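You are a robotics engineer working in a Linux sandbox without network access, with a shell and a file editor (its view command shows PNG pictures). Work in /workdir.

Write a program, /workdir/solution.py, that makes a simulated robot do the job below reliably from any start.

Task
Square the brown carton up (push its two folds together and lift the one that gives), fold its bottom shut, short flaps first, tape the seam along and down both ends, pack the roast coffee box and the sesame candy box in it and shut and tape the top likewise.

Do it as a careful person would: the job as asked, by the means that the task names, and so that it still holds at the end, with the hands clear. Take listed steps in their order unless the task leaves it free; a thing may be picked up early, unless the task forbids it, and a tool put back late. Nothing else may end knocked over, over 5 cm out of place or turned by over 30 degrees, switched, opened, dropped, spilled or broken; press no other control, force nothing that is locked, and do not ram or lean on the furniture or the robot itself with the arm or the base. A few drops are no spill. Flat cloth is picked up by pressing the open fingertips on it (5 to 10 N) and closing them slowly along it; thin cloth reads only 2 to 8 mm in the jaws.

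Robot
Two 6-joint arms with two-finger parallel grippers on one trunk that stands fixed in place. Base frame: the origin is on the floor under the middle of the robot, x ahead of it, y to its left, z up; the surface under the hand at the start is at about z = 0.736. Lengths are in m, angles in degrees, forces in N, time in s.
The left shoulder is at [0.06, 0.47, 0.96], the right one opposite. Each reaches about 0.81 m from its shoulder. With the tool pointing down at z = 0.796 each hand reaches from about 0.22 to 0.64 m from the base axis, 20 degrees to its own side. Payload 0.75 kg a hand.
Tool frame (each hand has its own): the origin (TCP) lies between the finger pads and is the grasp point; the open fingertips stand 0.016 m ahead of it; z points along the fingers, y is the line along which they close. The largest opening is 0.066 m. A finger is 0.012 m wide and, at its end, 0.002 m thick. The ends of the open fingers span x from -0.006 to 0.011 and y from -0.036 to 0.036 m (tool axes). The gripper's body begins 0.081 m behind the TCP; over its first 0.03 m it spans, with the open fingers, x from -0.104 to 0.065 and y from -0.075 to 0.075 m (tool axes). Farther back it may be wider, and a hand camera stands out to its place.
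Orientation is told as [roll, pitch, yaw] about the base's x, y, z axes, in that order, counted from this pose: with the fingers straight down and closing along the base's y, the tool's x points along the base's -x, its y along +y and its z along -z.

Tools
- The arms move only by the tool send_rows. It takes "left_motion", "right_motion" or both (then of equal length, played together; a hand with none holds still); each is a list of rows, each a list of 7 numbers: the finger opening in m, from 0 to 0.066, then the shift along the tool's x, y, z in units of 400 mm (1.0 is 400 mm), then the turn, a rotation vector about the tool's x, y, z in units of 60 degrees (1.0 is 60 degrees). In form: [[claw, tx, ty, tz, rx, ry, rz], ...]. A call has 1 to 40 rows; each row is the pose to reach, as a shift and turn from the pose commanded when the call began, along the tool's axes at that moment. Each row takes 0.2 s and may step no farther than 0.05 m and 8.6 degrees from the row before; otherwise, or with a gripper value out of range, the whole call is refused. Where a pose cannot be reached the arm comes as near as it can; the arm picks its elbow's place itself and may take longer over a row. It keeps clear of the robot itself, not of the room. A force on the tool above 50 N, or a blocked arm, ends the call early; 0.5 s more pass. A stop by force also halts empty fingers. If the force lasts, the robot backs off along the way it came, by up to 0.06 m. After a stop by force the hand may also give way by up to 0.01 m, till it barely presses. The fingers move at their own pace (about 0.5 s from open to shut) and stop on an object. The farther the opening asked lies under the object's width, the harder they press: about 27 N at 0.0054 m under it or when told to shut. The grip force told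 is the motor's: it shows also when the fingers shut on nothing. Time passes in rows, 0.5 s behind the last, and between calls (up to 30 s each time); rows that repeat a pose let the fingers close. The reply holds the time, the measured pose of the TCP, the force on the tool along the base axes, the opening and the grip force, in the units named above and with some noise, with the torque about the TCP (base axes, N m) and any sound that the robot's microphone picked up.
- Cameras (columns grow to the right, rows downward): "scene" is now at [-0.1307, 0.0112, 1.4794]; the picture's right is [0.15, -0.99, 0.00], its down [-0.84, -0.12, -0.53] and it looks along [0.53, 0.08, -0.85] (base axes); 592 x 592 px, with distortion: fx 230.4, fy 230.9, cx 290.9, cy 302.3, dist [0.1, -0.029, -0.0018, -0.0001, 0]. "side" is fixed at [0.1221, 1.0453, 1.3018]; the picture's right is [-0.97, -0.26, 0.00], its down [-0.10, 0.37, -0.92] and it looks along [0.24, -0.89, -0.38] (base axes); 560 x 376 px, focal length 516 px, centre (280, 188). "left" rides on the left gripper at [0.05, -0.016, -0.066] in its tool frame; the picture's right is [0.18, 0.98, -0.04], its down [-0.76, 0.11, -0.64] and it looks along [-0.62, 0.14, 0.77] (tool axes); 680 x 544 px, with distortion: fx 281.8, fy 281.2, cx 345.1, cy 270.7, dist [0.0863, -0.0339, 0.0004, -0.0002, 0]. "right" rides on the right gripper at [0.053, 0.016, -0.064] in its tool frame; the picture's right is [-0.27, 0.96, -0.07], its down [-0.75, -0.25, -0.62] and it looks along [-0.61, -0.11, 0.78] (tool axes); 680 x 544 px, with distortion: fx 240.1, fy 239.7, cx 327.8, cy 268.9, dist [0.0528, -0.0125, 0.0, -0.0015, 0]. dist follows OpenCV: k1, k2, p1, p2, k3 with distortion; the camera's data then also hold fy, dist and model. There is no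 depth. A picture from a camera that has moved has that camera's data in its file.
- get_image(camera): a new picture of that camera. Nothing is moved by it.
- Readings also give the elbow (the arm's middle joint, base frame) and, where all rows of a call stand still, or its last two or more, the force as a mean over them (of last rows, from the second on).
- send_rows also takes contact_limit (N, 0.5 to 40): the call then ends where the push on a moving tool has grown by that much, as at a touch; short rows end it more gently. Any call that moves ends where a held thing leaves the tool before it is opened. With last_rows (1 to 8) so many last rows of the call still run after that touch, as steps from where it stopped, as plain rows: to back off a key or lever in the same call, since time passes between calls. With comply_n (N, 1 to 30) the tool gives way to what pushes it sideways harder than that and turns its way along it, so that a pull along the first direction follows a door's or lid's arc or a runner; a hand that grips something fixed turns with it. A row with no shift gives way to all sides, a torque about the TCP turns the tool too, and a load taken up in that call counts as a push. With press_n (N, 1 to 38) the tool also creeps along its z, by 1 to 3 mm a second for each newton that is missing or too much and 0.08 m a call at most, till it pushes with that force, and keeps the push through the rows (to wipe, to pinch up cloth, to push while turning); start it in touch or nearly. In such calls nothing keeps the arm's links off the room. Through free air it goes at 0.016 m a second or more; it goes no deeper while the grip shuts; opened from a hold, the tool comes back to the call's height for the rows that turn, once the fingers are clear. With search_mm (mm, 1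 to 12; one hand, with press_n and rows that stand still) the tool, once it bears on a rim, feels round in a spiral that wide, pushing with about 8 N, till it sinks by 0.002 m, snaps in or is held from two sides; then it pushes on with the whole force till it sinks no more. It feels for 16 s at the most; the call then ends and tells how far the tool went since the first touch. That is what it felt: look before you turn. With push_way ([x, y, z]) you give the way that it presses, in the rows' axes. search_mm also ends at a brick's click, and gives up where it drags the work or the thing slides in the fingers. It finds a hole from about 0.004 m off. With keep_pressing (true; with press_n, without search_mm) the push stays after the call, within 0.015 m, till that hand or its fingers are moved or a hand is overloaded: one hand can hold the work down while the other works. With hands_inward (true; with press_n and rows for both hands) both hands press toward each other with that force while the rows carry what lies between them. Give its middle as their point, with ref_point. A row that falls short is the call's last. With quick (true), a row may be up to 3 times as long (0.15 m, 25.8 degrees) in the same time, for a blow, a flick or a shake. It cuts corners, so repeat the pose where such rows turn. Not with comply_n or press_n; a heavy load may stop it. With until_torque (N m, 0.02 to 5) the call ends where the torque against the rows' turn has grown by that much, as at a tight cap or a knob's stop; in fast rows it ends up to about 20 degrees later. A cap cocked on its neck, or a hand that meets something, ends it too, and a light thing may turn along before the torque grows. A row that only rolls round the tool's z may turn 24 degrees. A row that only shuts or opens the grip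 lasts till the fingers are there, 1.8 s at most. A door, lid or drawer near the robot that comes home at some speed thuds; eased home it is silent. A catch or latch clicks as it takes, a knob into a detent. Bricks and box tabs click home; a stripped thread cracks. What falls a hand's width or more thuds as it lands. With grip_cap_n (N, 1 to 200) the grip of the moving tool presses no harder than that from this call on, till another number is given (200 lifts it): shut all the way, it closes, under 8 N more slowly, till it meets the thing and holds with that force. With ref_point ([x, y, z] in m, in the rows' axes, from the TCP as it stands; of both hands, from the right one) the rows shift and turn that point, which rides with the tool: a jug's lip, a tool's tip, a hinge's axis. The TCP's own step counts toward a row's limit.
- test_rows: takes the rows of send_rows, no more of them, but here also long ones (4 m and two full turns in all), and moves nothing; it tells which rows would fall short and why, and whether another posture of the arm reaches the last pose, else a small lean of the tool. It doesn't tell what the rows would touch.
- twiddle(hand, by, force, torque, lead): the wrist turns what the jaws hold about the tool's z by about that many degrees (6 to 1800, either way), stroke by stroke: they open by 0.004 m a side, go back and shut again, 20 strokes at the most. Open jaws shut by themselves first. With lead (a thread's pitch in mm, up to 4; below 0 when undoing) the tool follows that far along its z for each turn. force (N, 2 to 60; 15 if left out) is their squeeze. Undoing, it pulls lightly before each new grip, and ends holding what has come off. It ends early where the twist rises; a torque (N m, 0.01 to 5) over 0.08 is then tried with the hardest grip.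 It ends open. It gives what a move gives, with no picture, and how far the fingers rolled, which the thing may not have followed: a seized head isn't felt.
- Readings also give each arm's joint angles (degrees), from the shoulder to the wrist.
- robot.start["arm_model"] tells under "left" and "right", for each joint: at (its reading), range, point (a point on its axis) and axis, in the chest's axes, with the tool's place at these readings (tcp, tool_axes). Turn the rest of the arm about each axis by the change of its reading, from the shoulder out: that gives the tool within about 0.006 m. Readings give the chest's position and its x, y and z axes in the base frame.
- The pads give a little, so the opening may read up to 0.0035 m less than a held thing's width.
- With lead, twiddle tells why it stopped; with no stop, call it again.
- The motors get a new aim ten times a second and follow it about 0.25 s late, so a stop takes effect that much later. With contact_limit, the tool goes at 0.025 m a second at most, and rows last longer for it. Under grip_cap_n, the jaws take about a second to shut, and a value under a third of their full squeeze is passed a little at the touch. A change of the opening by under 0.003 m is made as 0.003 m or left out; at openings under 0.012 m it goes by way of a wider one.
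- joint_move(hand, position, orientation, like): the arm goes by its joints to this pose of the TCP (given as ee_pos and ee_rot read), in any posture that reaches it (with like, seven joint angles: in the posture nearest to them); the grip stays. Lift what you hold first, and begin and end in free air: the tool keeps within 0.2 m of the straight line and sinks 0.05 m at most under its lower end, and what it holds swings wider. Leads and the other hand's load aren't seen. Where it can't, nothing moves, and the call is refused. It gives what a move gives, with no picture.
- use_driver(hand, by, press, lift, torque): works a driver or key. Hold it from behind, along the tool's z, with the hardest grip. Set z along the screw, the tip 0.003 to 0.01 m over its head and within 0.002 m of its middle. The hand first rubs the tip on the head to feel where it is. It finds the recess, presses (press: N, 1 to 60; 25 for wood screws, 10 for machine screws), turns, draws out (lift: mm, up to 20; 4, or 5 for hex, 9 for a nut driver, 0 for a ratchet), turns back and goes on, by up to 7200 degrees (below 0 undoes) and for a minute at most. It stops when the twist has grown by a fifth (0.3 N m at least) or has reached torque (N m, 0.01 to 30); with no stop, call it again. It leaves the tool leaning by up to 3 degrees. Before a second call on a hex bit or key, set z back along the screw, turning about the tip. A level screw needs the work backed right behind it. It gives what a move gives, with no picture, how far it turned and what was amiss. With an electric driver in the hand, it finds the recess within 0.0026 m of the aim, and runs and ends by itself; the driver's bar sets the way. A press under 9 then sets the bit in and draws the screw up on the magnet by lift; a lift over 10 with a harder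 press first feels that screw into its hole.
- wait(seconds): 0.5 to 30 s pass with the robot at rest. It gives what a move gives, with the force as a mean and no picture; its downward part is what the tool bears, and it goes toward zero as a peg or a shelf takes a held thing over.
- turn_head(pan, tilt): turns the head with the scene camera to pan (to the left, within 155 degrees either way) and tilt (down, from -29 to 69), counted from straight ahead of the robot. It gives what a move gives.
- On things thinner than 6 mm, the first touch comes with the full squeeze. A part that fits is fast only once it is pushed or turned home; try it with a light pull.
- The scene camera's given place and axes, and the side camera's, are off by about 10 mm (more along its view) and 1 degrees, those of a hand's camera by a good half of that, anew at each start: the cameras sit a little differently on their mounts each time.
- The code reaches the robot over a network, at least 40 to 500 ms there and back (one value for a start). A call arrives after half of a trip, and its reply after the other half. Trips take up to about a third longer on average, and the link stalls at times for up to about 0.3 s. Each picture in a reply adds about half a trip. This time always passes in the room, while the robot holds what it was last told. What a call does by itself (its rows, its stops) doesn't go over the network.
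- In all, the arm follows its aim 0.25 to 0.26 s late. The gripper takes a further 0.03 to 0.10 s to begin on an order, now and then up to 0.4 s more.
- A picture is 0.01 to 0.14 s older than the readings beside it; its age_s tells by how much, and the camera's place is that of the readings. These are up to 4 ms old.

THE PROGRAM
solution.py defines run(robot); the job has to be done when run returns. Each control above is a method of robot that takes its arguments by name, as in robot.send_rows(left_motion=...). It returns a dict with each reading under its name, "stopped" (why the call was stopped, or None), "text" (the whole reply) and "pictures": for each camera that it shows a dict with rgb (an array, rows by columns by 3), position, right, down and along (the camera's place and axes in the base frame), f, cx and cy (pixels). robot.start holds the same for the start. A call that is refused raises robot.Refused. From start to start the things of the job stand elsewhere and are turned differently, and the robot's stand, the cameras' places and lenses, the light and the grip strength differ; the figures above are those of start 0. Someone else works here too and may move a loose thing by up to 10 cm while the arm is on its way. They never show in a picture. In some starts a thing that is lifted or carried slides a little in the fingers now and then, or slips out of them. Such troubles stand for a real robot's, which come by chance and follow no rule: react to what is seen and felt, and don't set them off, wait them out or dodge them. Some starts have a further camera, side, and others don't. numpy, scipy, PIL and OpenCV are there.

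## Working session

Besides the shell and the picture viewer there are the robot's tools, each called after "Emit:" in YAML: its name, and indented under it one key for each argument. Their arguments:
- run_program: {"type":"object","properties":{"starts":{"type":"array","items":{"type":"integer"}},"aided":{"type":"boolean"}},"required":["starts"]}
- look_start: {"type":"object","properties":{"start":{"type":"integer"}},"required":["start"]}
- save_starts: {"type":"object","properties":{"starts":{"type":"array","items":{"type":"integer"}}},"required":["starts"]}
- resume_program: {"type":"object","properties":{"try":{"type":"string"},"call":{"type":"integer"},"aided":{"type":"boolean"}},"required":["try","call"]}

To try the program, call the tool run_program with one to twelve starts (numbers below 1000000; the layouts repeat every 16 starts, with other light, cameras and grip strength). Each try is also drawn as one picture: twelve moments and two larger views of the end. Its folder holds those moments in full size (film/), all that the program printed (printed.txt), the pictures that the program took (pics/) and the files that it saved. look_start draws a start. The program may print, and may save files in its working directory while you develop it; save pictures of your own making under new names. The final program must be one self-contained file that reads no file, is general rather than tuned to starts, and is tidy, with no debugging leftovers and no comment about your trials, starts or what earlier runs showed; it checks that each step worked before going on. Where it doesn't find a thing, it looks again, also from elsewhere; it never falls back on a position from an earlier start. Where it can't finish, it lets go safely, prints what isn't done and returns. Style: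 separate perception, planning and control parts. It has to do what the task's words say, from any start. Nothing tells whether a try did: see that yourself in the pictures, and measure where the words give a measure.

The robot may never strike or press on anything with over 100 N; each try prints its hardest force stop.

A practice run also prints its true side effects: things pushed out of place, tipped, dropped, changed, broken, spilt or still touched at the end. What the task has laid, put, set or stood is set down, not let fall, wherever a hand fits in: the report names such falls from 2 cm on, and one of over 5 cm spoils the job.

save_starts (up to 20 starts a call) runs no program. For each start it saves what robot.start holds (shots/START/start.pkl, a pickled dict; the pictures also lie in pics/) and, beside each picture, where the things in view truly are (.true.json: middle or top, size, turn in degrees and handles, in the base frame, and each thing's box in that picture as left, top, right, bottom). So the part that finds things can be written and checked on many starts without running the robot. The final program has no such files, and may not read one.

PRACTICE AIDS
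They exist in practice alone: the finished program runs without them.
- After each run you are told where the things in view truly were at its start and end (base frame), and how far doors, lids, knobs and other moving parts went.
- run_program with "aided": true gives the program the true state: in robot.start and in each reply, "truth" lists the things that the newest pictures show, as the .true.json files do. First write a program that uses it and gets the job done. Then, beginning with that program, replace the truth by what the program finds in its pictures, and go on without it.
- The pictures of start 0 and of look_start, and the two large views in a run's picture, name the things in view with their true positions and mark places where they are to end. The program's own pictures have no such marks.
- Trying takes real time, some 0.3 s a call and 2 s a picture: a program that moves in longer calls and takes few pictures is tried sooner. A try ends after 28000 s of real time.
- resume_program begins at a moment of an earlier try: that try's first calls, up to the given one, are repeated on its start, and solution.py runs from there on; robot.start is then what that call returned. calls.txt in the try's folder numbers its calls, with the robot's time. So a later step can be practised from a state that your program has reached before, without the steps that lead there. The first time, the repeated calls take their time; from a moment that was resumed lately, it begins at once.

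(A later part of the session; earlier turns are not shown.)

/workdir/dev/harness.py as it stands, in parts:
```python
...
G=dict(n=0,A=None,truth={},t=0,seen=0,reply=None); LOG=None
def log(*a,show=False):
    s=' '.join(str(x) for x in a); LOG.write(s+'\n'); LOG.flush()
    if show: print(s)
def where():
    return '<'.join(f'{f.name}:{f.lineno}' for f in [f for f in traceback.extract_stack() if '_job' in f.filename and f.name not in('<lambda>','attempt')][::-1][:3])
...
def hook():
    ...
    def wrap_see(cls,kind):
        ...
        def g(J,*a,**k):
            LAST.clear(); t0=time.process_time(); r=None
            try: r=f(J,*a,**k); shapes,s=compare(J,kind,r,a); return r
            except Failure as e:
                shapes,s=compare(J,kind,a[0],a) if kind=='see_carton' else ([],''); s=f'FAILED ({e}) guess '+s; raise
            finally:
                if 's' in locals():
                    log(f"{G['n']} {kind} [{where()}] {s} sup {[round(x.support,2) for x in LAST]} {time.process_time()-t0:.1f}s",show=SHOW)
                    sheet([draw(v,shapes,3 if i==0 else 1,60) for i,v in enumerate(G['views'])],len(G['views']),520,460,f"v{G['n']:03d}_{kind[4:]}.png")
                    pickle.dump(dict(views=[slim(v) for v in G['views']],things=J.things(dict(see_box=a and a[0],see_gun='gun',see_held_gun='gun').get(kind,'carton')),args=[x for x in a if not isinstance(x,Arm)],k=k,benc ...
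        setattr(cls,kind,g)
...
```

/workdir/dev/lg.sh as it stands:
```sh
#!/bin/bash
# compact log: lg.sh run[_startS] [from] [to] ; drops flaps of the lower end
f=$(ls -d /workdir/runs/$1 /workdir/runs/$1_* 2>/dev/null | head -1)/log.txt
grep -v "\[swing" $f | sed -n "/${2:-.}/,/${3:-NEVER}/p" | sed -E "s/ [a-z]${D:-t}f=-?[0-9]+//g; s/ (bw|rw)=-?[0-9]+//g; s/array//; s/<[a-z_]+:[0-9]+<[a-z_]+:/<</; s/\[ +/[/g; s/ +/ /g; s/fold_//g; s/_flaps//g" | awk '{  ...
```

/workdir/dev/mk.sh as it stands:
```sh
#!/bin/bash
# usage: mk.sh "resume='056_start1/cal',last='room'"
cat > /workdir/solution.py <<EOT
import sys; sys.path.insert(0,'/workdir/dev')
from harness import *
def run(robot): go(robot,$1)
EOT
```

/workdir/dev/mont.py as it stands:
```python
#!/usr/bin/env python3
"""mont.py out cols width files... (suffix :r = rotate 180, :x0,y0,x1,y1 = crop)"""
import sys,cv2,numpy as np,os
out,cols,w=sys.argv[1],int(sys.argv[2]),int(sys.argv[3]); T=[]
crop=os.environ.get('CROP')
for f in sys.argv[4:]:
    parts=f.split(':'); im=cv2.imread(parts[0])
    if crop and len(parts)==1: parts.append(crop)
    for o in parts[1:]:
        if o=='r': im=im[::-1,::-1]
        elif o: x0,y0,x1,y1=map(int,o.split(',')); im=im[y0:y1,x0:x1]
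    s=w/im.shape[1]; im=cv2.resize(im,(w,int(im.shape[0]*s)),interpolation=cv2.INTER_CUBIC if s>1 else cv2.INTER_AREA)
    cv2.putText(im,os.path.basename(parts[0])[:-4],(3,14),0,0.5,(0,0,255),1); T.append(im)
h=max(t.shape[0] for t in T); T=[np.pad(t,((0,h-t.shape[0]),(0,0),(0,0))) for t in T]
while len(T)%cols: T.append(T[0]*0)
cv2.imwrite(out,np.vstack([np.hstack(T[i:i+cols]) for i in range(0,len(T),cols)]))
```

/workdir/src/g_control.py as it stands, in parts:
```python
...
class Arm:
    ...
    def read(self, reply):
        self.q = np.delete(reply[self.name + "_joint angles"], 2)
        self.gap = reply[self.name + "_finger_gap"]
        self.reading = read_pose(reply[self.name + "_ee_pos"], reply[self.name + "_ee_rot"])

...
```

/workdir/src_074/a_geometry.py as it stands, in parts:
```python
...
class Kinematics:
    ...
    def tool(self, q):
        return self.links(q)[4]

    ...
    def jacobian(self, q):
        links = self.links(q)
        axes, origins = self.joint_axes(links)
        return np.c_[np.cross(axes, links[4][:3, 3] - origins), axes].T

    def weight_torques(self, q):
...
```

```bash
cd /workdir && cat src/c_vision.py; sed -n 1,147p src/b_shapes.py
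```

```text
# ----------------------------------------------------------------------------
# Perception: pictures, and fitting shapes to the warm-coloured things in them
# ----------------------------------------------------------------------------

def sample(image, pixels, outside=0.0):
    return map_coordinates(image, [pixels[..., 1], pixels[..., 0]], order=1, cval=outside, output=np.float32)


class View:
    """An undistorted picture, with its colours balanced so that the bench is (1, 1, 1)."""

    def __init__(self, picture, camera, white=None):
        self.camera = camera
        self.focal = np.array([picture["f"], picture.get("fy", picture["f"])])
        self.centre = np.array([picture["cx"], picture["cy"]])
        lens = np.eye(3)
        lens[:2] = np.c_[np.diag(self.focal), self.centre]
        raw = cv2.undistort(np.asarray(picture["rgb"], np.float32), lens, np.array(picture.get("dist", np.zeros(5)), float))
        self.white = self.bench_colour(raw, white)
        self.rgb = raw / self.white.astype(np.float32)
        self.tint = self.rgb[..., 0] - self.rgb[..., 2]
        red, green, blue = cv2.split(cv2.GaussianBlur(self.rgb, (0, 0), 0.8) + 0.02)
        self.warmth = np.log(red / blue)
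        self.hue = (red - green) / np.maximum(red - blue, 0.02)
        self.warm = (red - blue > 0.19) & (self.warmth > 0.22)
        self.hidden = ((red < 0.38) & ~self.warm).astype(np.uint8)

    def bench_colour(self, raw, white):
        """The bench is the least warm of the large bright areas; a known cast helps to pick it out."""
        x, y = np.mgrid[0.3:0.7:0.01, -0.55:0.4:0.01]
        pixels = self.project(np.c_[x.ravel(), y.ravel(), np.full(x.size, BENCH_HEIGHT)])
        colours = np.stack([sample(raw[..., c], pixels) for c in range(3)], axis=1)
        colours = colours[colours.min(axis=1) > 30]
        if white is not None:
            colours = colours[np.ptp(np.log(colours / white), axis=1) < 0.12]
        if len(colours) < 20:
            return np.full(3, 170.0) if white is None else white
        colours = colours[colours.sum(axis=1) > 0.65 * np.percentile(colours.sum(axis=1), 85)]
        warmth = colours[:, 0] / colours[:, 2]
        return np.median(colours[warmth <= 1.12 * np.percentile(warmth, 15)], axis=0)

    def project(self, points, camera=None):
        local = apply(inverse(self.camera if camera is None else camera), points)
        return local[..., :2] / np.maximum(local[..., 2:], 0.01) * self.focal + self.centre

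    def hull(self, solid):
        return cv2.convexHull(np.round(self.project(solid).clip(-3000, 3000) * 8).astype(np.int32))

    def silhouette(self, solids, grow=0):
        mask = np.zeros(self.tint.shape, np.uint8)
        for solid in solids:
            if apply(inverse(self.camera), solid)[:, 2].min() > 0.01:
                cv2.fillConvexPoly(mask, self.hull(solid), 1, shift=3)
        return cv2.dilate(mask, np.ones((2 * grow + 1,) * 2, np.uint8)) if grow else mask

    def hide(self, spheres):
        """Marks where the robot's arms and its deck may stand in front of things."""
        behind_deck = self.camera[0, 3] < DECK_EDGE
        mask = self.silhouette([cuboid((0.1, -0.6, DECK_TOP), (DECK_EDGE + 0.012, 0.6, DECK_TOP))] * int(behind_deck))
        local = apply(inverse(self.camera), spheres[:, :3])
        for centre, point, radius in zip(self.project(spheres[:, :3]), local, spheres[:, 3]):
            if point[2] > 0.15:
                cv2.circle(mask, (int(centre[0]), int(centre[1])), int(radius * self.focal[0] / point[2] + 1), 1, -1)
        self.hidden |= mask & ~self.warm

    def without(self, solids):
        """This view with other things taken for mere obstacles to it."""
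        other, mask = copy(self), self.silhouette(solids, 1)
        other.hidden, other.warm = self.hidden | mask, self.warm & (mask == 0)
        return other

    def reds(self):
        """This view with nothing but red taken for warm."""
        other, redness = copy(self), self.rgb[..., 0] - 1.7 * self.rgb[..., 1]
        other.tint, other.warm = 1.5 * redness.clip(min=-0.04), redness > 0.1
        other.hidden = self.hidden & (self.rgb[..., 0] < 0.01)
        return other

    def votes(self, wanted):
        """+1 where a thing may be, -1 where it cannot, 0 where the view is blocked."""
        return np.where(wanted, 1.0, self.hidden - 1.0).astype(np.float32)

    def cover(self, votes, solids):
        """The votes that a shape collects."""
        mask = self.silhouette(solids)
        x, y, w, h = cv2.boundingRect(mask)
        return float((votes[y:y + h, x:x + w] * mask[y:y + h, x:x + w]).sum())

    def outline(self, solids):
        """Points on the silhouette, as (vertex, vertex, share between them), and their outward normals."""
        first, second, share, normals, count = [], [], [], [], 0
        corners = [self.project(solid) for solid in solids]
        spacing = np.clip(np.ptp(np.vstack(corners), axis=0).max() / 45, 2, 8)
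        for pixels in corners:
            ring = cv2.convexHull(pixels.astype(np.float32), returnPoints=False)[:, 0]
            for i, j in zip(ring, np.roll(ring, -1)):
                edge = pixels[j] - pixels[i]
                n = int(min(norm(edge), 1500) / spacing + 0.4)
                first += [count + i] * n
                second += [count + j] * n
                share += [(k + 0.5) / n for k in range(n)]
                normals += [unit((edge[1], -edge[0]))] * n
            count += len(pixels)
        marks, normals = np.c_[first, second, share], np.reshape(normals, (-1, 2))
        outside = self.project(marked_points(solids, marks)) + 2.5 * normals
        free = sample(self.silhouette(solids), outside, outside=1.0) < 0.1
        return marks[free], normals[free]

    def edges(self, solids, reach):
        """Looks across the silhouette for the step from warm to grey; also tells how much of it is in view."""
        marks, normals = self.outline(solids)
        pixels = self.project(marked_points(solids, marks))
        steps = np.arange(-reach - 3, reach + 3.1, 0.5)
        line = pixels[:, None] + steps[:, None] * normals[:, None]
        sideways = (normals[:, ::-1] * (1, -1))[:, None]
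        profile = sum(sample(self.tint, line + side * sideways) for side in (-1, 0, 1)) / 3
        fall = -gaussian_filter1d(profile, 1.6, axis=1, order=1, mode="nearest")
        possible = (np.roll(profile, -5, axis=1) < 0.15 + 0.3 * profile) & (np.abs(steps) <= reach)
        best = np.argmax(fall * possible * np.exp(-0.7 * (steps / reach) ** 2), axis=1)
        rows = np.arange(len(best))
        before, peak, after = (fall[rows, np.clip(best + k, 0, len(steps) - 1)] for k in (-1, 0, 1))
        offset = steps[best] + 0.25 * ((after - before) / np.maximum(2 * peak - before - after, 1e-6)).clip(-2, 2)
        found = pixels + offset[:, None] * normals
        in_view = sample(self.hidden, pixels + 2.5 * normals, outside=1.0) < 0.3
        good = possible[rows, best] & (peak > 0.014) & (np.abs(offset) < reach)
        for out in (2.0, 3.5):
            good &= sample(self.hidden, found + out * normals, outside=1.0) < 0.3
        return Edges(marks[good], normals[good], found[good], int((in_view | good).sum()))


def marked_points(solids, marks):
    vertices = np.vstack(solids)
    share = marks[:, 2:]
    return vertices[marks[:, 0].astype(int)] * (1 - share) + vertices[marks[:, 1].astype(int)] * share


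@dataclass
class Edges:
    marks: np.ndarray
    normals: np.ndarray
    pixels: np.ndarray
    in_view: int

    def misfit(self, view, solids, camera=None):
        return ((view.project(marked_points(solids, self.marks), camera) - self.pixels) * self.normals).sum(axis=1)


@dataclass
class Fit:
    values: np.ndarray
    support: float
    points: int

    @property
    def good(self):
        return self.support > 0.5 and self.points >= 12


def soften(misfit, scale):
    """Residuals whose squares grow only slowly for outliers."""
    return np.sign(misfit) * np.sqrt(np.log1p((misfit / scale) ** 2))


def settle(views, shape, guess, steps, wanted=lambda view: view.warm):
    """Coarse search for the values with which a shape covers most of the wanted colour."""
    votes = [view.votes(wanted(view)) for view in views]

    def score(values):
        solids = shape(values)
        return sum(view.cover(its_votes, solids) for view, its_votes in zip(views, votes))

    values, steps = np.array(guess, float), np.array(steps, float)
    best, random = score(values), np.random.default_rng(0)
    for scale in (1, 0.5, 0.25, 0.12):
        moves = np.r_[np.diag(steps)[steps > 0], 0.7 * steps * random.normal(size=(4, len(steps)))] * scale
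        for _ in range(4):
            before = best
            for move in np.r_[moves, -moves]:
                best, values = max((best, values), (score(values + move), values + move), key=lambda pair: pair[0])
            if best == before:
                break
    return values


def fit(views, shape, guess, spread, reach=6.0):
    """Fits a shape's silhouette to the edges in the first view, then in all; values with no spread stay fixed."""
    guess, spread = np.array(guess, float), np.array(spread, float)
    basis = np.diag(spread)[spread > 0]
    state = np.zeros(len(basis))
    rounds = [[reach], [0.7 * reach], [3.0], [2.0]]
    if len(views) > 1:
        rounds += [[2.0] + [span] * (len(views) - 1) for span in (22.0, 12.0, 7.0, 4.0, 3.0)]
    for spans in rounds:
        edges = [view.edges(shape(guess + state @ basis), span) for view, span in zip(views, spans)]

        def misfits(state):
            solids = shape(guess + state @ basis)
            return np.concatenate([edge.misfit(view, solids) / span for view, edge, span in zip(views, edges, spans)])

        state = least_squares(lambda s: np.r_[soften(misfits(s), 1 / 3), s], state, max_nfev=12).x
    near = int((np.abs(misfits(state)) < 0.65).sum())
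    return Fit(guess + state @ basis, near / max(sum(edge.in_view for edge in edges), 1), near)


class Plan:
    """A view of the bench from straight above."""

    CELL = 0.005
    GRID = np.mgrid[0.1:0.9:CELL, -0.85:0.7:CELL]

    def __init__(self, view, height):
        self.pixels = view.project(np.dstack([*self.GRID, np.full(self.GRID[0].shape, height)]))

    def of(self, image):
        return sample(image.astype(np.float32), self.pixels)

    @classmethod
    def at(cls, image, points):
        cells = (np.asarray(points)[..., :2] - cls.GRID[:, 0, 0]) / cls.CELL
        return sample(image, np.atleast_2d(cells[..., ::-1]))

    def match(self, layers, headings):
        """The (x, y, heading) at which templates, given as functions of local x and y, score best."""
        dx, dy = np.mgrid[-50:51, -50:51] * self.CELL
        images = [(self.of(image), template) for image, template in layers]
        best = (-np.inf, None)
        for angle in headings:
            x, y = dx * cos(angle) + dy * sin(angle), dy * cos(angle) - dx * sin(angle)
            score = sum(cv2.filter2D(image, -1, template(x, y).astype(np.float32), borderType=cv2.BORDER_CONSTANT)
                        for image, template in images)
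            score[self.GRID[0] > 0.74] = -np.inf
            cell = np.unravel_index(np.argmax(score), score.shape)
            if score[cell] > best[0]:
                best = (score[cell], (self.GRID[0][cell], self.GRID[1][cell], angle))
        return best[1]


def framed_rectangle(length, width, rim):
    """A template that wants its inside filled and its rim empty."""
    def template(x, y):
        out = np.maximum(np.abs(x) - length / 2, np.abs(y) - width / 2)
        return np.where(out < 0, 1.0, np.where(out < rim, -0.5, 0.0))
    return template


def card_pixels(view):
    return view.warm & (view.warmth < 1.15) & (view.hue > 0.3) & (view.hue < 0.7)


def slot_darkness(view, base):
    """How clearly the slots between short and long flaps show where this reading puts them."""
    x, y = np.meshgrid(WIDTH - LENGTH / 2 + np.arange(-0.016, 0.0161, 0.001), np.r_[-0.115:-0.06:0.004, 0.06:0.115:0.004])
    pixels = view.project(apply(base, np.dstack([x, y, flat_top(x)])))
    red = sample(view.rgb[..., 0], pixels)
    rows = (sample(view.warm.astype(np.uint8), pixels)[:, [0, -1]] > 0.5).all(axis=1)
    return (np.median(red, axis=1) - red.min(axis=1))[rows].mean() if rows.sum() > 5 else 0.0


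def find_flat_carton(views, bench, height_spread=0.0):
    """The base of the flat carton, or None; the first view has to show the whole bench."""
    scene, template = views[0], framed_rectangle(LENGTH + WIDTH, 2 * HALF_TUBE, 0.03)
    x, y, angle = Plan(scene, bench + 0.01).match([(scene.votes(card_pixels(scene)), template)], range(-180, 0, 4))
    readings = [fit(views, lambda values: flat_shape(placed(values)), (x - WIDTH / 2 * cos(a), y - WIDTH / 2 * sin(a), bench, a),
                    (0.02, 0.02, height_spread, 5)) for a in (angle, angle + 180)]
    best = max(readings, key=lambda reading: slot_darkness(scene, placed(reading.values)))
    return placed(best.values) if best.good else None


def find_carton(views, guess, spread, bench=None):
    """The opened carton near a guess, or None; with the bench's height given, it rests on it."""
    def carton(change):
        return guess.changed(change) if bench is None else guess.changed(change).resting(bench)

    def shape(change):
        return carton(change).shape()

    spread = np.array(spread, float)
    start = np.zeros(len(spread))
    results = [fit(views, shape, start, spread)]
    if results[0].support < 0.75:
        results.append(fit(views, shape, settle(views[:1], shape, start, spread), spread))
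    best = max(results, key=lambda result: result.support)
    return carton(best.values) if best.good else None


def find_gun(views, bench):
    """The base of the tape gun lying on the bench, or None."""
    scene = views[0]
    vivid = scene.warm & (scene.warmth > 1.1)
    red, orange = vivid & (scene.hue > 0.68), vivid & (scene.hue < 0.62)

    def radius(x, y):
        return np.hypot(x - ROLL[0], y - ROLL[1])

    def handle(x, y):
        return (np.abs(x + 0.088) < 0.065) & (np.abs(y + 0.0175) < 0.012)

    def shape(values):
        return gun_shape(placed(values))

    layers = [(scene.votes(red), lambda x, y: (radius(x, y) < 0.033) | handle(x, y)),
              (scene.votes(orange), lambda x, y: np.abs(radius(x, y) - 0.048) < 0.007)]
    x, y, angle = Plan(scene, bench + 0.05).match(layers, range(-180, 180, 8))
    result = fit(views, shape, settle([scene], shape, (x, y, bench, angle), (0.01, 0.01, 0, 5)), (0.02, 0.02, 0, 5), 4)
    return placed(result.values) if result.good else None


def find_held_gun(view, guess):
    """The base of the gun in the hand, where it may have slid and swung between the fingers, or None."""
    def base(change):
        return guess @ shift(*GUN_HOLD) @ twist(change) @ shift(*-GUN_HOLD)

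    def shape(change):
        return gun_shape(base(change))[:2]

    views = [view.reds()]
    start = settle(views, shape, np.zeros(6), (0.006, 0.002, 0.004, 0, 5, 2))
    result = fit(views, shape, start, (0.008, 0.003, 0.005, 1.5, 6, 2), 16)
    return base(result.values) if result.good else None


def taped_share(view, points):
    """The share of these points, as far as they show the carton, at which it bears tape."""
    pixels = view.project(points)
    warmth = sample(view.warmth, pixels)[sample(view.warm.astype(np.uint8), pixels) > 0.9]
    return (warmth > 1.0).mean() if len(warmth) else 0.0


def box_colour(view, name):
    """How strongly each pixel shows the box's own colour: yellow for the candy, red for the coffee."""
    excess = view.tint * (2 * view.hue - 1)
    return np.clip((-excess if "candy" in name else excess) / 0.2, 0, 1) * (view.warm & (view.warmth > 0.5))


def find_box(views, bench, name):
    """A box lying on the bench on one of its long faces, or None."""
    scene, size = views[0], np.array(BOX_SIZES[name])
    template = framed_rectangle(size[0] + 0.02, size[1] + 0.03, 0.04)
    x, y, angle = Plan(scene, bench + size[2] / 2).match([(box_colour(scene, name) - 0.1, template)], range(0, 180, 15))
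    results = []
    for order, odds in (([0, 1, 2], 1.0), ([0, 2, 1], 0.8)):
        guess = Box(name, placed((x, y, bench, angle)), size[order])

        def shape(change):
            return guess.changed(change).shape()

        start = settle(views, shape, np.zeros(10), (0.01, 0.01, 0, 0, 0, 15, 0, 0, 0, 0))
        result = fit(views, shape, start, (0.02, 0.02, 0, 0, 0, 10, 0.05, 0.001, 0.0005, 0.0005), 4)
        results.append((result.support * odds, guess.changed(result.values) if result.good else None))
    return max(results, key=lambda result: result[0])[1]


def disc(radius):
    cells = 2 * int(radius / Plan.CELL) + 1
    return cv2.getStructuringElement(cv2.MORPH_ELLIPSE, (cells, cells))


def distance_from(mask):
    return cv2.distanceTransform((~mask).astype(np.uint8), cv2.DIST_L2, 5) * Plan.CELL


def survey_bench(view, bench, things):
    """Two plans: how far each place is inside the bench's edge, and how far from things foreign to the job."""
    plan = Plan(view, bench)
    shade = np.log(cv2.GaussianBlur(view.rgb, (0, 0), 1.2) + 0.02)
    contrast = cv2.morphologyEx(shade, cv2.MORPH_GRADIENT, np.ones((3, 3), np.uint8)).max(axis=2)
    plain = (np.ptp(shade, axis=2) < 0.14) & (shade[..., 1] > -0.55) & (contrast < 0.06) & (view.hidden == 0)
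    bare = plan.of(plain) > 0.5
    known = cv2.dilate(plan.of(view.silhouette(things)), disc(0.025)) > 0.5
    areas = cv2.connectedComponents(cv2.morphologyEx((bare | known).astype(np.uint8), cv2.MORPH_OPEN, disc(0.03)))[1]
    free = areas == np.argmax(np.bincount(areas[known & (areas > 0)], minlength=1))
    top = np.zeros(free.shape, np.uint8)
    cv2.fillConvexPoly(top, cv2.convexHull(cv2.findNonZero((free & ~known).astype(np.uint8))), 1)
    foreign = cv2.morphologyEx(top & ~free & (plan.of(view.hidden) < 0.5), cv2.MORPH_OPEN, disc(0.02)) > 0
    return distance_from(top == 0), distance_from(foreign) - distance_from(~foreign)


# ----------------------------------------------------------------------------
# Shapes: a thing is a list of convex solids, each given by its vertices
# ----------------------------------------------------------------------------

LENGTH, WIDTH, CARD = 0.22, 0.15, 0.004
LONG_HINGE, SHORT_HINGE, FLAP = 0.0505, 0.0465, 0.077
HALF_TUBE = LONG_HINGE + FLAP
HALF_SHUT = LONG_HINGE + CARD / 2
END = LENGTH / 2 + CARD
SIDE = WIDTH / 2 + CARD

BOX_SIZES = {"sesame candy box": (0.111, 0.050, 0.040), "roast coffee box": (0.121, 0.052, 0.060)}

ROLLER, ROLLER_RADIUS = np.array([0.1405, -0.0515, 0.0315]), 0.0122
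ROLL, ROLL_RADIUS, HUB_RADIUS = np.array([0.0355, 0.009, 0.0315]), 0.054, 0.0365
TAPE_WIDTH = 0.048
GUN_HOLD, GUN_MIDDLE, GUN_WEIGHT = np.array([-0.044, -0.017, 0.022]), np.array([0.005, 0, 0.027]), 4.1

DECK_EDGE, DECK_TOP = 0.18, 0.833
BENCH_HEIGHT = 0.74
FINGER_SPHERES, HAND_SPHERES = 8, 16


def cuboid(low, high):
    return np.array([(x, y, z) for x in (low[0], high[0]) for y in (low[1], high[1]) for z in (low[2], high[2])])


def cylinder(middle, radius, height, sides=24):
    angles = np.arange(sides) * 360 / sides
    ring = np.c_[radius * cos(angles), radius * sin(angles), np.zeros(sides)] + middle
    return np.r_[ring - Z * height / 2, ring + Z * height / 2]


def placed(values):
    """The pose of (x, y, z, heading)."""
    return shift(*values[:3]) @ turn_z(values[3])


def nudged(matrix, change):
    """A pose shifted, and turned about its own origin, along the room's axes."""
    return pose(matrix[:3, 3] + change[:3], twist(change)[:3, :3] @ matrix[:3, :3])


@dataclass
class Carton:
    """The opened carton round its middle. Flap angles go near, far, right, left and count inward."""

    middle: np.ndarray
    corner: float = 90.0
    upper: tuple = (0, 0, 0, 0)
    lower: float = 0.0

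    @classmethod
    def lying(cls, base, corner):
        """On a long wall; base is on the bench under that wall's centre."""
        return cls(base @ shift(WIDTH / 2 * cos(corner), 0, CARD + WIDTH / 2 * sin(corner)) @ turn_x(90), corner)

    @property
    def rim(self):
        return self.middle @ shift(z=LONG_HINGE)

    def end_wall(self, end):
        return self.middle @ shift(end * LENGTH / 2) @ turn_z(self.corner - 90) @ shift(end * CARD / 2)

    def shape(self):
        across = WIDTH / 2 * np.array([cos(self.corner), sin(self.corner), 0])
        walls = ((-LENGTH / 2 * X, self.corner - 90, WIDTH / 2, SHORT_HINGE), (LENGTH / 2 * X, self.corner + 90, WIDTH / 2, SHORT_HINGE),
                 (-across, 90, LENGTH / 2, LONG_HINGE), (across, -90, LENGTH / 2, LONG_HINGE))
        solids = []
        for (centre, inward, half, hinge), upper in zip(walls, self.upper):
            wall = self.middle @ shift(*centre) @ turn_z(inward) @ shift(-CARD / 2)
            solids.append(apply(wall, cuboid((-CARD / 2, -half, -hinge), (CARD / 2, half, hinge))))
            for way, angle in ((1, upper), (-1, self.lower)):
                flap = cuboid((-CARD / 2, 0.002 - half, 0), (CARD / 2, half - 0.002, way * FLAP))
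                solids.append(apply(wall @ shift(z=way * hinge) @ turn_y(way * angle), flap))
        return solids

    def changed(self, change):
        """Shifted (three values), turned (three), sheared (one) and with its upper flaps bent (four)."""
        return Carton(nudged(self.middle, change), self.corner + change[6], tuple(self.upper + change[7:]), self.lower)

    def resting(self, height):
        return replace(self, middle=shift(z=height - np.vstack(self.shape())[:, 2].min()) @ self.middle)


@dataclass
class Box:
    name: str
    base: np.ndarray
    size: np.ndarray

    def shape(self):
        return [apply(self.base, cuboid(self.size * (-0.5, -0.5, 0), self.size * (0.5, 0.5, 1)))]

    def changed(self, change):
        """Shifted (three values), turned (three), scaled (one) and stretched (three)."""
        return Box(self.name, nudged(self.base, change), self.size * (1 + change[6]) + change[7:])


def flat_top(along):
    """Height of the flat carton's upper face."""
    return 2 * CARD + np.minimum(along + LENGTH / 2, WIDTH) * sin(2)


def flat_shape(base):
    """The upper face of the flat carton, and the long flaps that show from under its short ones."""
    left, crease, right = -LENGTH / 2 - 0.0006, WIDTH - LENGTH / 2, WIDTH + LENGTH / 2 + 0.0006
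    plates = ((left, crease, LONG_HINGE), (crease, right, LONG_HINGE),
              (left + 0.0036, crease, SHORT_HINGE + FLAP), (crease, right - 0.0036, HALF_TUBE - 0.0003))
    upper = [[(x, y, flat_top(x)) for x in (a, b) for y in (-half, half)] for a, b, half in plates]
    lower = [(x, y, CARD) for x in (left + 0.004, crease) for y in (0.001 - HALF_TUBE, HALF_TUBE - 0.001)]
    return [apply(base, plate) for plate in upper + [lower]]


def flat_bulk(base):
    return [apply(base, cuboid((-LENGTH / 2, -HALF_TUBE, 0), (LENGTH / 2 + WIDTH, HALF_TUBE, 0.014)))]


def gun_shape(base):
    """The coloured parts of the tape gun, which lies on its side: handle, hub, roll, roller and the tape between."""
    handle = np.vstack([cuboid((-0.154, -0.0277, 0.012) + bevel, (-0.023, -0.0063, 0.0466) - bevel)
                        for bevel in 0.0035 * (1 - np.eye(3))])
    roll, roller = cylinder(ROLL, ROLL_RADIUS, TAPE_WIDTH), cylinder(ROLLER, ROLLER_RADIUS, TAPE_WIDTH, 12)
    hub = cylinder(ROLL + 0.025 * Z, HUB_RADIUS, 0.001)
    return [apply(base, part) for part in (handle, hub, roll, roller, np.r_[roller[[7, 19]], roll[[1, 25]]])]


def gun_bulk(base):
    return [apply(base, cuboid((-0.155, -0.03, 0), (-0.015, -0.005, 0.046))),
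            apply(base, cuboid((-0.017, -0.05, 0), (0.095, 0.066, 0.058))),
            apply(base, cuboid((0.07, -0.066, 0), (0.155, 0.02, 0.058)))]


def arm_spheres(links, gap):
    """Spheres (x, y, z, radius) that enclose an arm; the hand's come first."""
    shoulder, elbow, wrist, _, tool = links
    hand = [(0.002, side * (gap / 2 + out), z, radius) for side in (-1, 1)
            for out, z, radius in ((0.001, 0.010, 0.007), (0.005, -0.005, 0.013), (0.011, -0.025, 0.022), (0.016, -0.05, 0.029))]
    hand += [(0, y, -0.085, 0.03) for y in (-0.055, -0.02, 0.02, 0.055)]
    hand += [(0.055, 0, -0.078, 0.03), (-0.084, 0, -0.113, 0.038), (-0.01, 0, -0.125, 0.038), (0, 0, -0.165, 0.04)]
    hand = np.array(hand)
    spheres = [np.c_[apply(tool, hand[:, :3]), hand[:, 3]]]
    for start, end in ((wrist, elbow), (elbow, shoulder)):
        spheres.append(np.c_[np.linspace(start[:3, 3], end[:3, 3], 7, endpoint=False), np.full(7, 0.048)])
    return np.vstack(spheres)
```

```bash
cd /workdir && ls runs/076_start8 | tail -30 | tr '\n' ' '; ls runs/076_start8/pics | tail -3; ls runs/076_start8/film; cat dev/lib.py | head -60; dev/lg.sh 076_start8 "== tape2" | cut -c1-200
```

```text
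v395_box.pkl v395_box.png v402_carton.pkl v402_carton.png v415_box.pkl v415_box.png v419_box.pkl v419_box.png v426_carton.pkl v426_carton.png v443_carton.pkl v443_carton.png v451_carton.pkl v451_carton.png v456_carton.pkl v456_carton.png v491_carton.pkl v491_carton.png v505_carton.pkl v505_carton.png v524_carton.pkl v524_carton.png v527_gun.pkl v527_gun.png v531_gun.pkl v531_gun.png v539_held_gun.pkl v539_held_gun.png v588_carton.pkl v588_carton.png 623_scene.png
625_scene.json
625_scene.png
00_0s.png
01_95s.png
02_179s.png
03_272s.png
04_396s.png
05_500s.png
06_632s.png
07_674s.png
08_726s.png
09_791s.png
10_850s.png
11_932s.png
"""loads src/* into one namespace, with true file names in tracebacks"""
import glob as _g,pickle,json,sys,time
for _f in sorted(_g.glob('/workdir/src/[a-z]_*.py')): exec(compile(open(_f).read(),_f,'exec'))
np.set_printoptions(precision=3,suppress=True,linewidth=200)
def truth(k):
    return {t['name']:t for j in(k%16,k%16+16) for f in sorted(_g.glob(f'/workdir/shots/{j}/pics/*.true.json')) for t in json.load(open(f))['things']}
def start(k): return pickle.load(open(f'/workdir/shots/{k}/start.pkl','rb'))
def draw(view,shapes,zoom=3,pad=25,box=None):
    im=cv2.resize((view.rgb[...,::-1]*170).clip(0,255).astype(np.uint8),None,fx=zoom,fy=zoom,interpolation=cv2.INTER_CUBIC); A=[]
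    for solids in shapes:
        m,n=view.outline(solids); P=view.project(marked_points(solids,m)); A.append(P); e=view.edges(solids,2.5)
        for p in P: cv2.circle(im,tuple(((p+.5)*zoom).astype(int).tolist()),1,(255,0,0),-1)
        for p in e.pixels: cv2.circle(im,tuple(((p+.5)*zoom).astype(int).tolist()),1,(0,255,0),-1)
    A=np.vstack(A+[np.zeros((0,2))])
    if box is None and not len(A): return im
    x0,y0,x1,y1=(np.array(box if box is not None else np.r_[A.min(0)-pad,A.max(0)+pad]).clip(0)*zoom).astype(int); return im[y0:y1,x0:x1]
def sheet(T,cols,w,h,out='/tmp/m.png',names=None):
    R=[]
    for i,t in enumerate(T):
        s=min(w/t.shape[1],h/t.shape[0]); t=cv2.resize(t,(max(1,int(t.shape[1]*s)),max(1,int(t.shape[0]*s))),interpolation=cv2.INTER_AREA); t=np.pad(t,((0,h-t.shape[0]),(0,w-t.shape[1]),(0,0)))
        if names: cv2.putText(t,str(names[i]),(3,14),0,.5,(0,0,255))
        R.append(t)
    while len(R)%cols: R.append(R[0]*0)
    cv2.imwrite(out,np.vstack([np.hstack(R[i:i+cols]) for i in range(0,len(R),cols)]))
_fit=fit; LAST=[]
def fit(*a,**k):
    r=_fit(*a,**k); LAST.append(r); return r
def old(run,name):
    p=pickle.load(open(f'/workdir/runs/{run:03d}_start1/shot_{name}.pkl','rb')); v=View(p,told_camera(p)); v.hide(np.zeros((0,4))); v.truth={t['name']:t for t in p['truth']}; return v

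== tape2
 541 853s [tape:518] r [526 -209 1002] lag[1 -1 -5] F[0 0 -2] g21.9 nose[143 -78 -15]
 542 855s [tape:518] r [558 -133 982] lag[-2 -2 -9] F[-7 -3 -4] g21.9 nose[142 7 -35]
 543 856s [roll:513<tape:519] r [542 -130 979] lag[2 0 -5] F[9 4 -6] g21.9 nose[125 1 -38]
 heard 544 rip
 544 856s [roll:513<tape:520] r [539 -125 979] lag[5 -4 -5] F[11 0 -6] g21.9 nose[118 3 -38]
 heard 545 rip
 545 858s [roll:513<tape:523] r [521 -116 1016] lag[5 -6 -9] F[12 2 -6] g21.9 nose[118 7 -3]
 heard 546 rip
 546 859s [roll:513<tape:526] r [510 -103 1033] lag[13 -16 -17] F[2 -1 -4] g21.9 nose[100 16 14]
 547 860s [roll:513<tape:529] r [497 -97 1033] lag[13 -16 -18] F[7 3 0] g21.9 nose[85 16 14]
 548 862s [roll:513<tape:531] r [483 -94 1034] lag[14 -14 -2] F[7 5 -5] g21.9 nose[70 8 15]
 549 863s [roll:513<tape:532] r [463 -91 1033] lag[6 -4 -2] F[5 3 -2] g21.9 nose[51 2 14]
 heard 550 snap, rip
 550 865s [roll:513<tape:533] r [428 -76 1034] lag[5 -3 -3] F[5 3 3] g21.9 nose[14 1 15]
 heard 551 rip
 551 867s [tape:535] l [337 -34 865] lag[-1 6 -14] F[2 -3 -2] g65.9
 552 868s [tape:536] l [337 -34 892] lag[-1 6 -12] F[0 0 -4] g65.9
 553 872s [tape:537] l [408 3 879] lag[-2 6 -10] F[-3 2 2] g0.0
 554 873s [tape:538] l [407 5 855] lag[-1 3 -7] F[0 -1 2] g0.0
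 555 875s [tape:539] l [406 7 851] lag[0 1 -3] F[0 -1 21] g0.0
 556 880s [roll:513<tape:541] r [327 -32 1029] lag[2 1 -4] F[1 2 -2] g21.9 nose[-33 -1 15]
 heard 557 snap
 557 883s [roll:513<tape:541] r [228 16 1001] lag[1 -1 -4] F[1 -5 -3] g21.9 nose[-86 1 13]
 558 886s [roll:513<tape:541] r [177 40 971] lag[0 0 -2] F[1 -6 -3] g21.9 nose[-109 1 10]
 heard 559 rip
 559 887s [roll:513<tape:544] r [171 43 967] lag[1 -1 -9] F[0 -4 2] g21.9 nose[-112 4 9]
 560 888s [roll:513<tape:544] r [170 44 967] lag[-1 -1 -10] F[2 -6 2] g21.9 nose[-115 4 9]
 561 888s [roll:513<tape:544] r [170 45 967] lag[-4 -1 -10] F[2 -6 2] g21.9 nose[-115 4 9]
 562 889s [roll:513<tape:544] r [160 47 962] lag[4 -1 -5] F[0 -5 -1] g21.9 nose[-126 2 2]
 563 890s [roll:513<tape:544] r [159 48 961] lag[2 -1 -3] F[2 -6 -2] g21.9 nose[-129 2 0]
 564 891s [roll:513<tape:544] r [158 49 959] lag[0 0 -2] F[1 -6 -3] g21.9 nose[-130 1 -2]
 565 892s [roll:513<tape:544] r [156 50 959] lag[0 0 -2] F[2 -7 -4] g21.9 nose[-133 1 -2]
 566 892s [roll:513<tape:544] r [152 51 960] lag[0 0 -3] F[1 -6 -4] g21.9 nose[-136 1 -2]
 567 893s [roll:513<tape:544] r [149 53 960] lag[1 -1 -3] F[2 -6 -2] g21.9 nose[-140 2 -1]
 568 894s [roll:513<tape:544] r [148 53 959] lag[0 0 -2] F[3 -6 -4] g21.9 nose[-141 1 -2]
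 heard 569 rip
 569 895s [roll:513<tape:547] r [155 54 953] lag[2 -5 -18] F[-8 2 6] g21.9 nose[-126 11 2]
 570 896s [roll:513<tape:548] r [155 56 950] lag[3 -8 -25] F[-10 3 10] g21.9 nose[-125 16 2]
 heard 571 rip
 571 898s [roll:513<tape:551] r [185 38 961] lag[2 -2 -11] F[-6 8 -6] g21.9 nose[-128 6 -24]
 572 899s [roll:513<tape:551] r [197 32 968] lag[3 -2 -9] F[-5 7 -6] g21.9 nose[-128 5 -25]
 573 900s [roll:513<tape:551] r [208 25 976] lag[4 -2 -9] F[-5 8 -6] g21.9 nose[-129 4 -25]
 heard 574 snap
 574 902s [roll:513<tape:551] r [223 20 983] lag[4 -3 -10] F[-5 8 -4] g21.9 nose[-130 5 -24]
 575 905s [tape:556] r [177 -3 1059] lag[2 -3 -11] F[1 1 -7] g21.9 nose[-162 -34 51]
 576 907s [tape:557] l [409 4 859] lag[-3 4 -11] F[0 -1 -3] g0.0
 577 908s [tape:558] l [392 75 928] lag[0 2 -8] F[4 -3 -2] g0.0
done tape2: call 578 t=910
== back2
 581 922s [return_gun:501] r [393 -571 774] lag[-4 -5 -1] F[-3 1 0] g21.9 nose[384 -400 -54]
 582 924s [return_gun:501] r [394 -572 760] lag[-5 -4 -3] F[-3 1 2] g21.9 nose[385 -398 -65]
 583 925s [release_gun:457<return_gun:502] r [395 -572 760] lag[-6 -3 -2] F[-1 -1 2] g21.9
 584 927s [release_gun:458<return_gun:502] r [395 -573 760] lag[-6 -2 -3] F[1 0 1] g49.8
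 585 928s [release_gun:459<return_gun:502] r [393 -569 838] lag[-4 -6 0] F[0 0 -2] g49.8
done back2: call 586 t=929
== check2
588 see_carton [check_seal:569] [0.4 -0.065 0.781] h-24.4 tilt0 c92 [90 90 90 90] err [1 -2 0][2 -2 0][1 -1 1][2 -2 1] | bbf=90 fbf=90 lbf=90 lw=88 sup [0.94] 0.1s
FAIL check2 Failure('the seam is not taped all along') 590 [573, 20]
```

```bash
cd /workdir && ls runs/076_start5/v4*carton.png; python3 dev/mont.py /tmp/m.png 2 600 runs/076_start8/v588_carton.png $(ls runs/076_start5/v4*carton.png | tail -1); dev/lg.sh 076_start5 "== tape" "== back"| cut -c1-130 | sed 's/g21.[0-9] //; s/roll:513<//'; grep held_gun runs/076_start{1,2,5,7,8}/log.txt | cut -c1-230
```

```text
runs/076_start5/v420_carton.png

== tape
 374 636s [tape:518] r [519 -207 1089] lag[1 1 -6] F[-1 0 -1] g22.0 nose[144 -79 -14]
 375 637s [tape:518] r [553 -130 1070] lag[-2 -1 -10] F[-7 -5 -5] g22.0 nose[143 6 -33]
 376 639s [tape:519] r [537 -127 1068] lag[1 2 -8] F[10 4 -2] g22.0 nose[126 0 -35]
 heard 377 rip
 377 640s [tape:520] r [535 -122 1069] lag[3 -3 -9] F[13 1 -2] g22.0 nose[120 4 -33]
 heard 378 rip
 378 642s [tape:523] r [515 -114 1104] lag[6 -3 -11] F[12 1 -4] nose[117 4 -1]
 heard 379 rip
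 379 643s [tape:526] r [497 -95 1120] lag[21 -21 -18] F[0 1 -6] nose[89 15 15]
 380 644s [tape:529] r [489 -94 1120] lag[16 -16 -18] F[7 3 1] nose[81 13 15]
 381 646s [tape:531] r [481 -91 1123] lag[12 -13 -5] F[1 -1 -8] nose[74 7 17]
 heard 382 rip
 382 647s [tape:532] r [460 -87 1119] lag[4 -3 -1] F[7 5 1] nose[53 1 14]
 heard 383 rip
 383 649s [tape:533] r [423 -69 1119] lag[5 -3 -2] F[6 3 3] nose[14 0 14]
 384 652s [tape:535] l [330 -33 951] lag[-1 4 -10] F[1 -1 -3] g65.9
 385 653s [tape:536] l [330 -31 982] lag[0 2 -11] F[0 0 -3] g65.9
 386 656s [tape:537] l [402 13 965] lag[-2 1 -6] F[-5 4 0] g0.0
 387 657s [tape:538] l [401 15 943] lag[0 0 -4] F[0 -1 2] g0.0
 388 660s [tape:539] l [400 16 939] lag[0 -1 0] F[2 -3 20] g0.0
 389 664s [tape:541] r [323 -25 1114] lag[2 2 -1] F[2 4 -2] nose[-33 -3 13]
 heard 390 snap
 390 668s [tape:541] r [226 23 1090] lag[2 1 -4] F[0 -7 -6] nose[-85 0 13]
 391 670s [tape:541] r [175 49 1063] lag[1 0 -3] F[0 -7 -5] nose[-111 1 11]
 heard 392 rip
 392 671s [tape:544] r [171 51 1056] lag[1 0 -9] F[1 0 3] nose[-112 3 9]
 393 672s [tape:544] r [170 53 1057] lag[-1 0 -10] F[2 -6 -1] nose[-114 3 9]
 394 673s [tape:544] r [167 55 1058] lag[-1 0 -11] F[2 -6 -1] nose[-117 3 10]
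 395 674s [tape:544] r [160 57 1052] lag[4 -1 -5] F[1 -6 -4] nose[-127 1 2]
 396 675s [tape:544] r [158 57 1051] lag[3 0 -4] F[1 -6 -4] nose[-129 1 1]
 397 676s [tape:544] r [158 58 1050] lag[0 0 -3] F[2 -6 -5] nose[-130 1 -1]
 398 677s [tape:544] r [154 59 1049] lag[1 0 -2] F[1 -7 -4] nose[-133 0 -1]
 399 678s [tape:544] r [151 60 1050] lag[1 1 -3] F[1 -6 -5] nose[-136 0 -1]
 400 679s [tape:544] r [149 62 1050] lag[1 0 -3] F[2 -6 -6] nose[-139 0 -1]
 401 680s [tape:544] r [147 63 1050] lag[0 1 -3] F[3 -8 -5] nose[-142 0 -1]
 402 682s [tape:547] r [156 61 1045] lag[2 -3 -20] F[-8 8 4] nose[-125 10 3]
 403 683s [tape:548] r [156 64 1043] lag[2 -6 -28] F[-9 4 9] g22.0 nose[-124 15 3]
 404 685s [tape:551] r [181 46 1074] lag[5 -2 -35] F[-6 7 7] nose[-125 12 5]
 405 686s [tape:551] r [193 40 1083] lag[6 -2 -36] F[-5 5 7] nose[-125 13 5]
 heard 406 rip
 406 687s [tape:551] r [208 32 1065] lag[3 0 -10] F[-5 8 -6] g22.0 nose[-128 3 -25]
 heard 407 snap
 407 689s [tape:551] r [221 25 1071] lag[4 0 -10] F[-4 8 -4] nose[-128 3 -25]
 408 692s [tape:556] r [176 2 1148] lag[1 2 -12] F[0 0 -7] g22.0 nose[-160 -37 52]
 409 694s [tape:557] l [403 12 949] lag[-3 3 -10] F[1 0 -3] g0.0
 410 696s [tape:558] l [387 83 1016] lag[0 0 -5] F[5 -5 0] g0.0
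done tape: call 411 t=697
== back
runs/076_start2/log.txt:321 see_held_gun [take_gun:486] in hand [-2 -4 10] [-1.7  2.1  1.3] err [ 6  5 -5] handle [10  9 -6] sup [0.61] 0.2s
runs/076_start2/log.txt:555 see_held_gun [take_gun:486] in hand [-1 -4 10] [-2.7  1.6  0.9] err [ 6  6 -4] handle [ 9  8 -4] sup [0.71] 0.2s
runs/076_start5/log.txt:372 see_held_gun [take_gun:486] in hand [3 0 6] [-0.4 -0.8  1. ] err [ 2  2 -1] handle [1 2 0] sup [0.81] 0.2s
runs/076_start7/log.txt:308 see_held_gun [take_gun:486] in hand [-2 -1  2] [-0.4 -0.2 -0.3] err [ 2  3 -2] handle [ 2  3 -1] sup [0.82] 0.2s
runs/076_start7/log.txt:552 see_held_gun [take_gun:486] in hand [-1 -1  2] [-0.3 -1.8  0.2] err [ 2  3 -2] handle [ 2  3 -1] sup [0.75] 0.2s
runs/076_start8/log.txt:305 see_held_gun [take_gun:486] in hand [-4 -1  6] [-0.6  3.1  0.5] err [ 3  2 -4] handle [ 8  6 -3] sup [0.79] 0.2s
runs/076_start8/log.txt:539 see_held_gun [take_gun:486] in hand [-1 -2  7] [-0.1  3.4  2.1] err [ 3  2 -3] handle [ 8  7 -3] sup [0.79] 0.2sgrep: runs/076_start1/log.txt: No such file or directory
```

View /tmp/m.png

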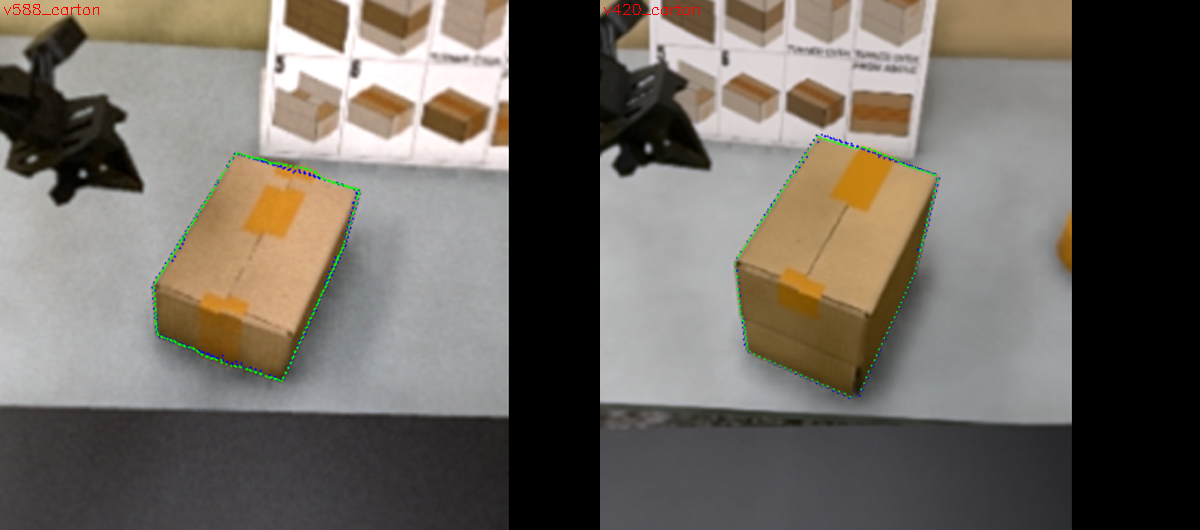

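```bash
cd /workdir && python3 - <<'EOF'
s=open('dev/harness.py').read()
s=s.replace("""        finally:
            r=G['reply']; log(""","""        finally:
            r=G['reply']
            with open('rec.pkl','ab') as fh:
                for a in tracks: pickle.dump(dict(n=G['n'],where=where(),arm=a.name,aim=a.aim_q,order=a.order_q,q=a.q,way=a.way,push=a.push,bias=a.bias,w=a.cargo.weight,grav=a.told.weight_torques(a.q),J=a.told.jacobian(a.q),F=np.r_[r[a.name+'_ft_force'],r[a.name+'_ft_torque']],stop=r['stopped'],track=np.array([p[0] for p in tracks[a]]),R=a.told.tool(a.q)[:3,:3],mid=a.cargo.middle,nose=a.cargo.nose),fh)
            log(""")
open('dev/harness.py','w').write(s)
EOF
sed -n '/class Kinematics/,$p' src/a_geometry.py; grep -n "^def " src/a_geometry.py | tr '\n' ' '; dev/mk.sh "last='room'"
```

```text
class Kinematics:
    """Six-joint arm with a spherical wrist and a camera, with the link lengths that the robot tells."""

    FLANGE = pose(axes=[[0, 0, 1], [0, 1, 0], [-1, 0, 0]])

    def __init__(self, hand, start):
        model = start["arm_model"][hand]
        points = np.array(model["point"])
        self.sign = np.sign(model["axis"][0][2])
        self.shoulder = points[1] + np.round(start["chest position"], 3)
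        self.limits = np.delete(np.array(model["range"]), 2, axis=0)
        upper = points[3] - points[1]
        self.upper = norm(upper)
        self.crank = atan2(upper @ np.cross(model["axis"][1], Z), upper[2]) - model["at"][1]
        self.fore = norm(points[5] - points[3])
        self.hand = norm(model["tcp"] - points[5])
        self.mount = inverse(read_pose(start[hand + "_ee_pos"], start[hand + "_ee_rot"])) @ told_camera(start["pictures"][hand])
        self.trunk, self.offsets = np.eye(4), np.zeros(6)

    def corrected(self, trunk, offsets, mount_error):
        other = copy(self)
        other.trunk, other.offsets, other.mount = trunk, offsets, self.mount @ twist(mount_error)
        return other

    def links(self, q):
        """Frames at the shoulder, the elbow, the wrist (before and after its bend) and the tool."""
        q = q + self.offsets
        shoulder = self.trunk @ pose(self.shoulder) @ turn_z(self.sign * q[0]) @ turn_y(q[1] + self.crank - 90)
        elbow = shoulder @ shift(self.upper) @ turn_y(q[2] - self.crank)
        wrist = elbow @ shift(self.fore) @ turn_x(self.sign * q[3])
        bent = wrist @ turn_y(q[4])
        return shoulder, elbow, wrist, bent, bent @ shift(self.hand) @ turn_x(self.sign * q[5]) @ self.FLANGE

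    def tool(self, q):
        return self.links(q)[4]

    def camera(self, q):
        return self.tool(q) @ self.mount

    def margin(self, q):
        """How far the joints are from the ends of their ranges."""
        return min((q - self.limits[:, 0]).min(), (self.limits[:, 1] - q).min())

    def postures(self, tool):
        """Both sets of joint angles for a tool pose, whatever their ranges; none if it is too far."""
        tool = inverse(self.trunk) @ tool
        wrist = tool[:3, 3] - tool[:3, 2] * self.hand - self.shoulder
        span = norm(wrist)
        if span > self.upper + self.fore - 0.002:
            return []
        waist = atan2(wrist[1], wrist[0])
        lift = acos((self.upper ** 2 + span ** 2 - self.fore ** 2) / (2 * self.upper * span))
        knee = acos((self.upper ** 2 + self.fore ** 2 - span ** 2) / (2 * self.upper * self.fore))
        shoulder = 90 - atan2(wrist[2], norm(wrist[:2])) - lift - self.crank
        elbow = 180 - knee + self.crank
        m = (turn_z(waist) @ turn_y(shoulder + elbow - 90)).T @ tool @ self.FLANGE.T
        roll, bend, spin = atan2(m[1, 0], -m[2, 0]), acos(m[0, 0]), atan2(m[0, 1], m[0, 2])
        return [wrap(np.array([self.sign * waist, shoulder, elbow, self.sign * (roll + flip),
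                               bend * cos(flip), self.sign * (spin + flip)]) - self.offsets) for flip in (0, 180)]

    def nearest(self, tool, near):
        return min(self.postures(tool), key=lambda q: np.abs(wrap(q - near)).sum(), default=None)

    def solve(self, tool, near):
        """The joint angles for a tool pose that follow on from given ones, or None."""
        q = self.nearest(tool, near)
        return q if q is not None and self.margin(q) > 1 and np.abs(q - near).max() < 180 else None

    def joint_axes(self, links):
        shoulder, elbow, wrist, bent, _ = links
        axes = np.array([self.sign * Z, shoulder[:3, 1], shoulder[:3, 1],
                         self.sign * elbow[:3, 0], wrist[:3, 1], self.sign * bent[:3, 0]])
        return axes, np.array([link[:3, 3] for link in (shoulder, shoulder, elbow, wrist, wrist, wrist)])

    def jacobian(self, q):
        links = self.links(q)
        axes, origins = self.joint_axes(links)
        return np.c_[np.cross(axes, links[4][:3, 3] - origins), axes].T

    def weight_torques(self, q):
        links = self.links(q)
        axes, origins = self.joint_axes(links)
        torques = np.zeros(6)
        for joints, mass, middle in ((2, 0.79, apply(links[0], (0.227, 0, 0))),
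                                     (3, 0.73, apply(links[1], (0.187, 0, 0))),
                                     (5, 0.72, apply(links[4], (-0.008, 0, -0.1)))):
            lever = np.cross(middle - origins[:joints], -9.81 * mass * Z)
            torques[:joints] += (lever * axes[:joints]).sum(axis=1)
        return torques
22:def sin(angle): 26:def cos(angle): 30:def atan2(y, x): 34:def acos(value): 38:def wrap(angle, period=360.0): 42:def norm(vector): 46:def unit(vector): 51:def pose(position=(0, 0, 0), axes=np.eye(3)): 58:def shift(x=0.0, y=0.0, z=0.0): 62:def turn_x(angle): 67:def turn_y(angle): 72:def turn_z(angle): 77:def twist(values): 82:def inverse(matrix): 87:def apply(matrix, points): 91:def frame(position, z, x=None, y=None): 100:def rotation_between(a, b): 105:def blend(a, b, share): 110:def heading(matrix): 114:def read_pose(position, angles): 118:def told_angles(matrix): 122:def told_camera(picture): 
```

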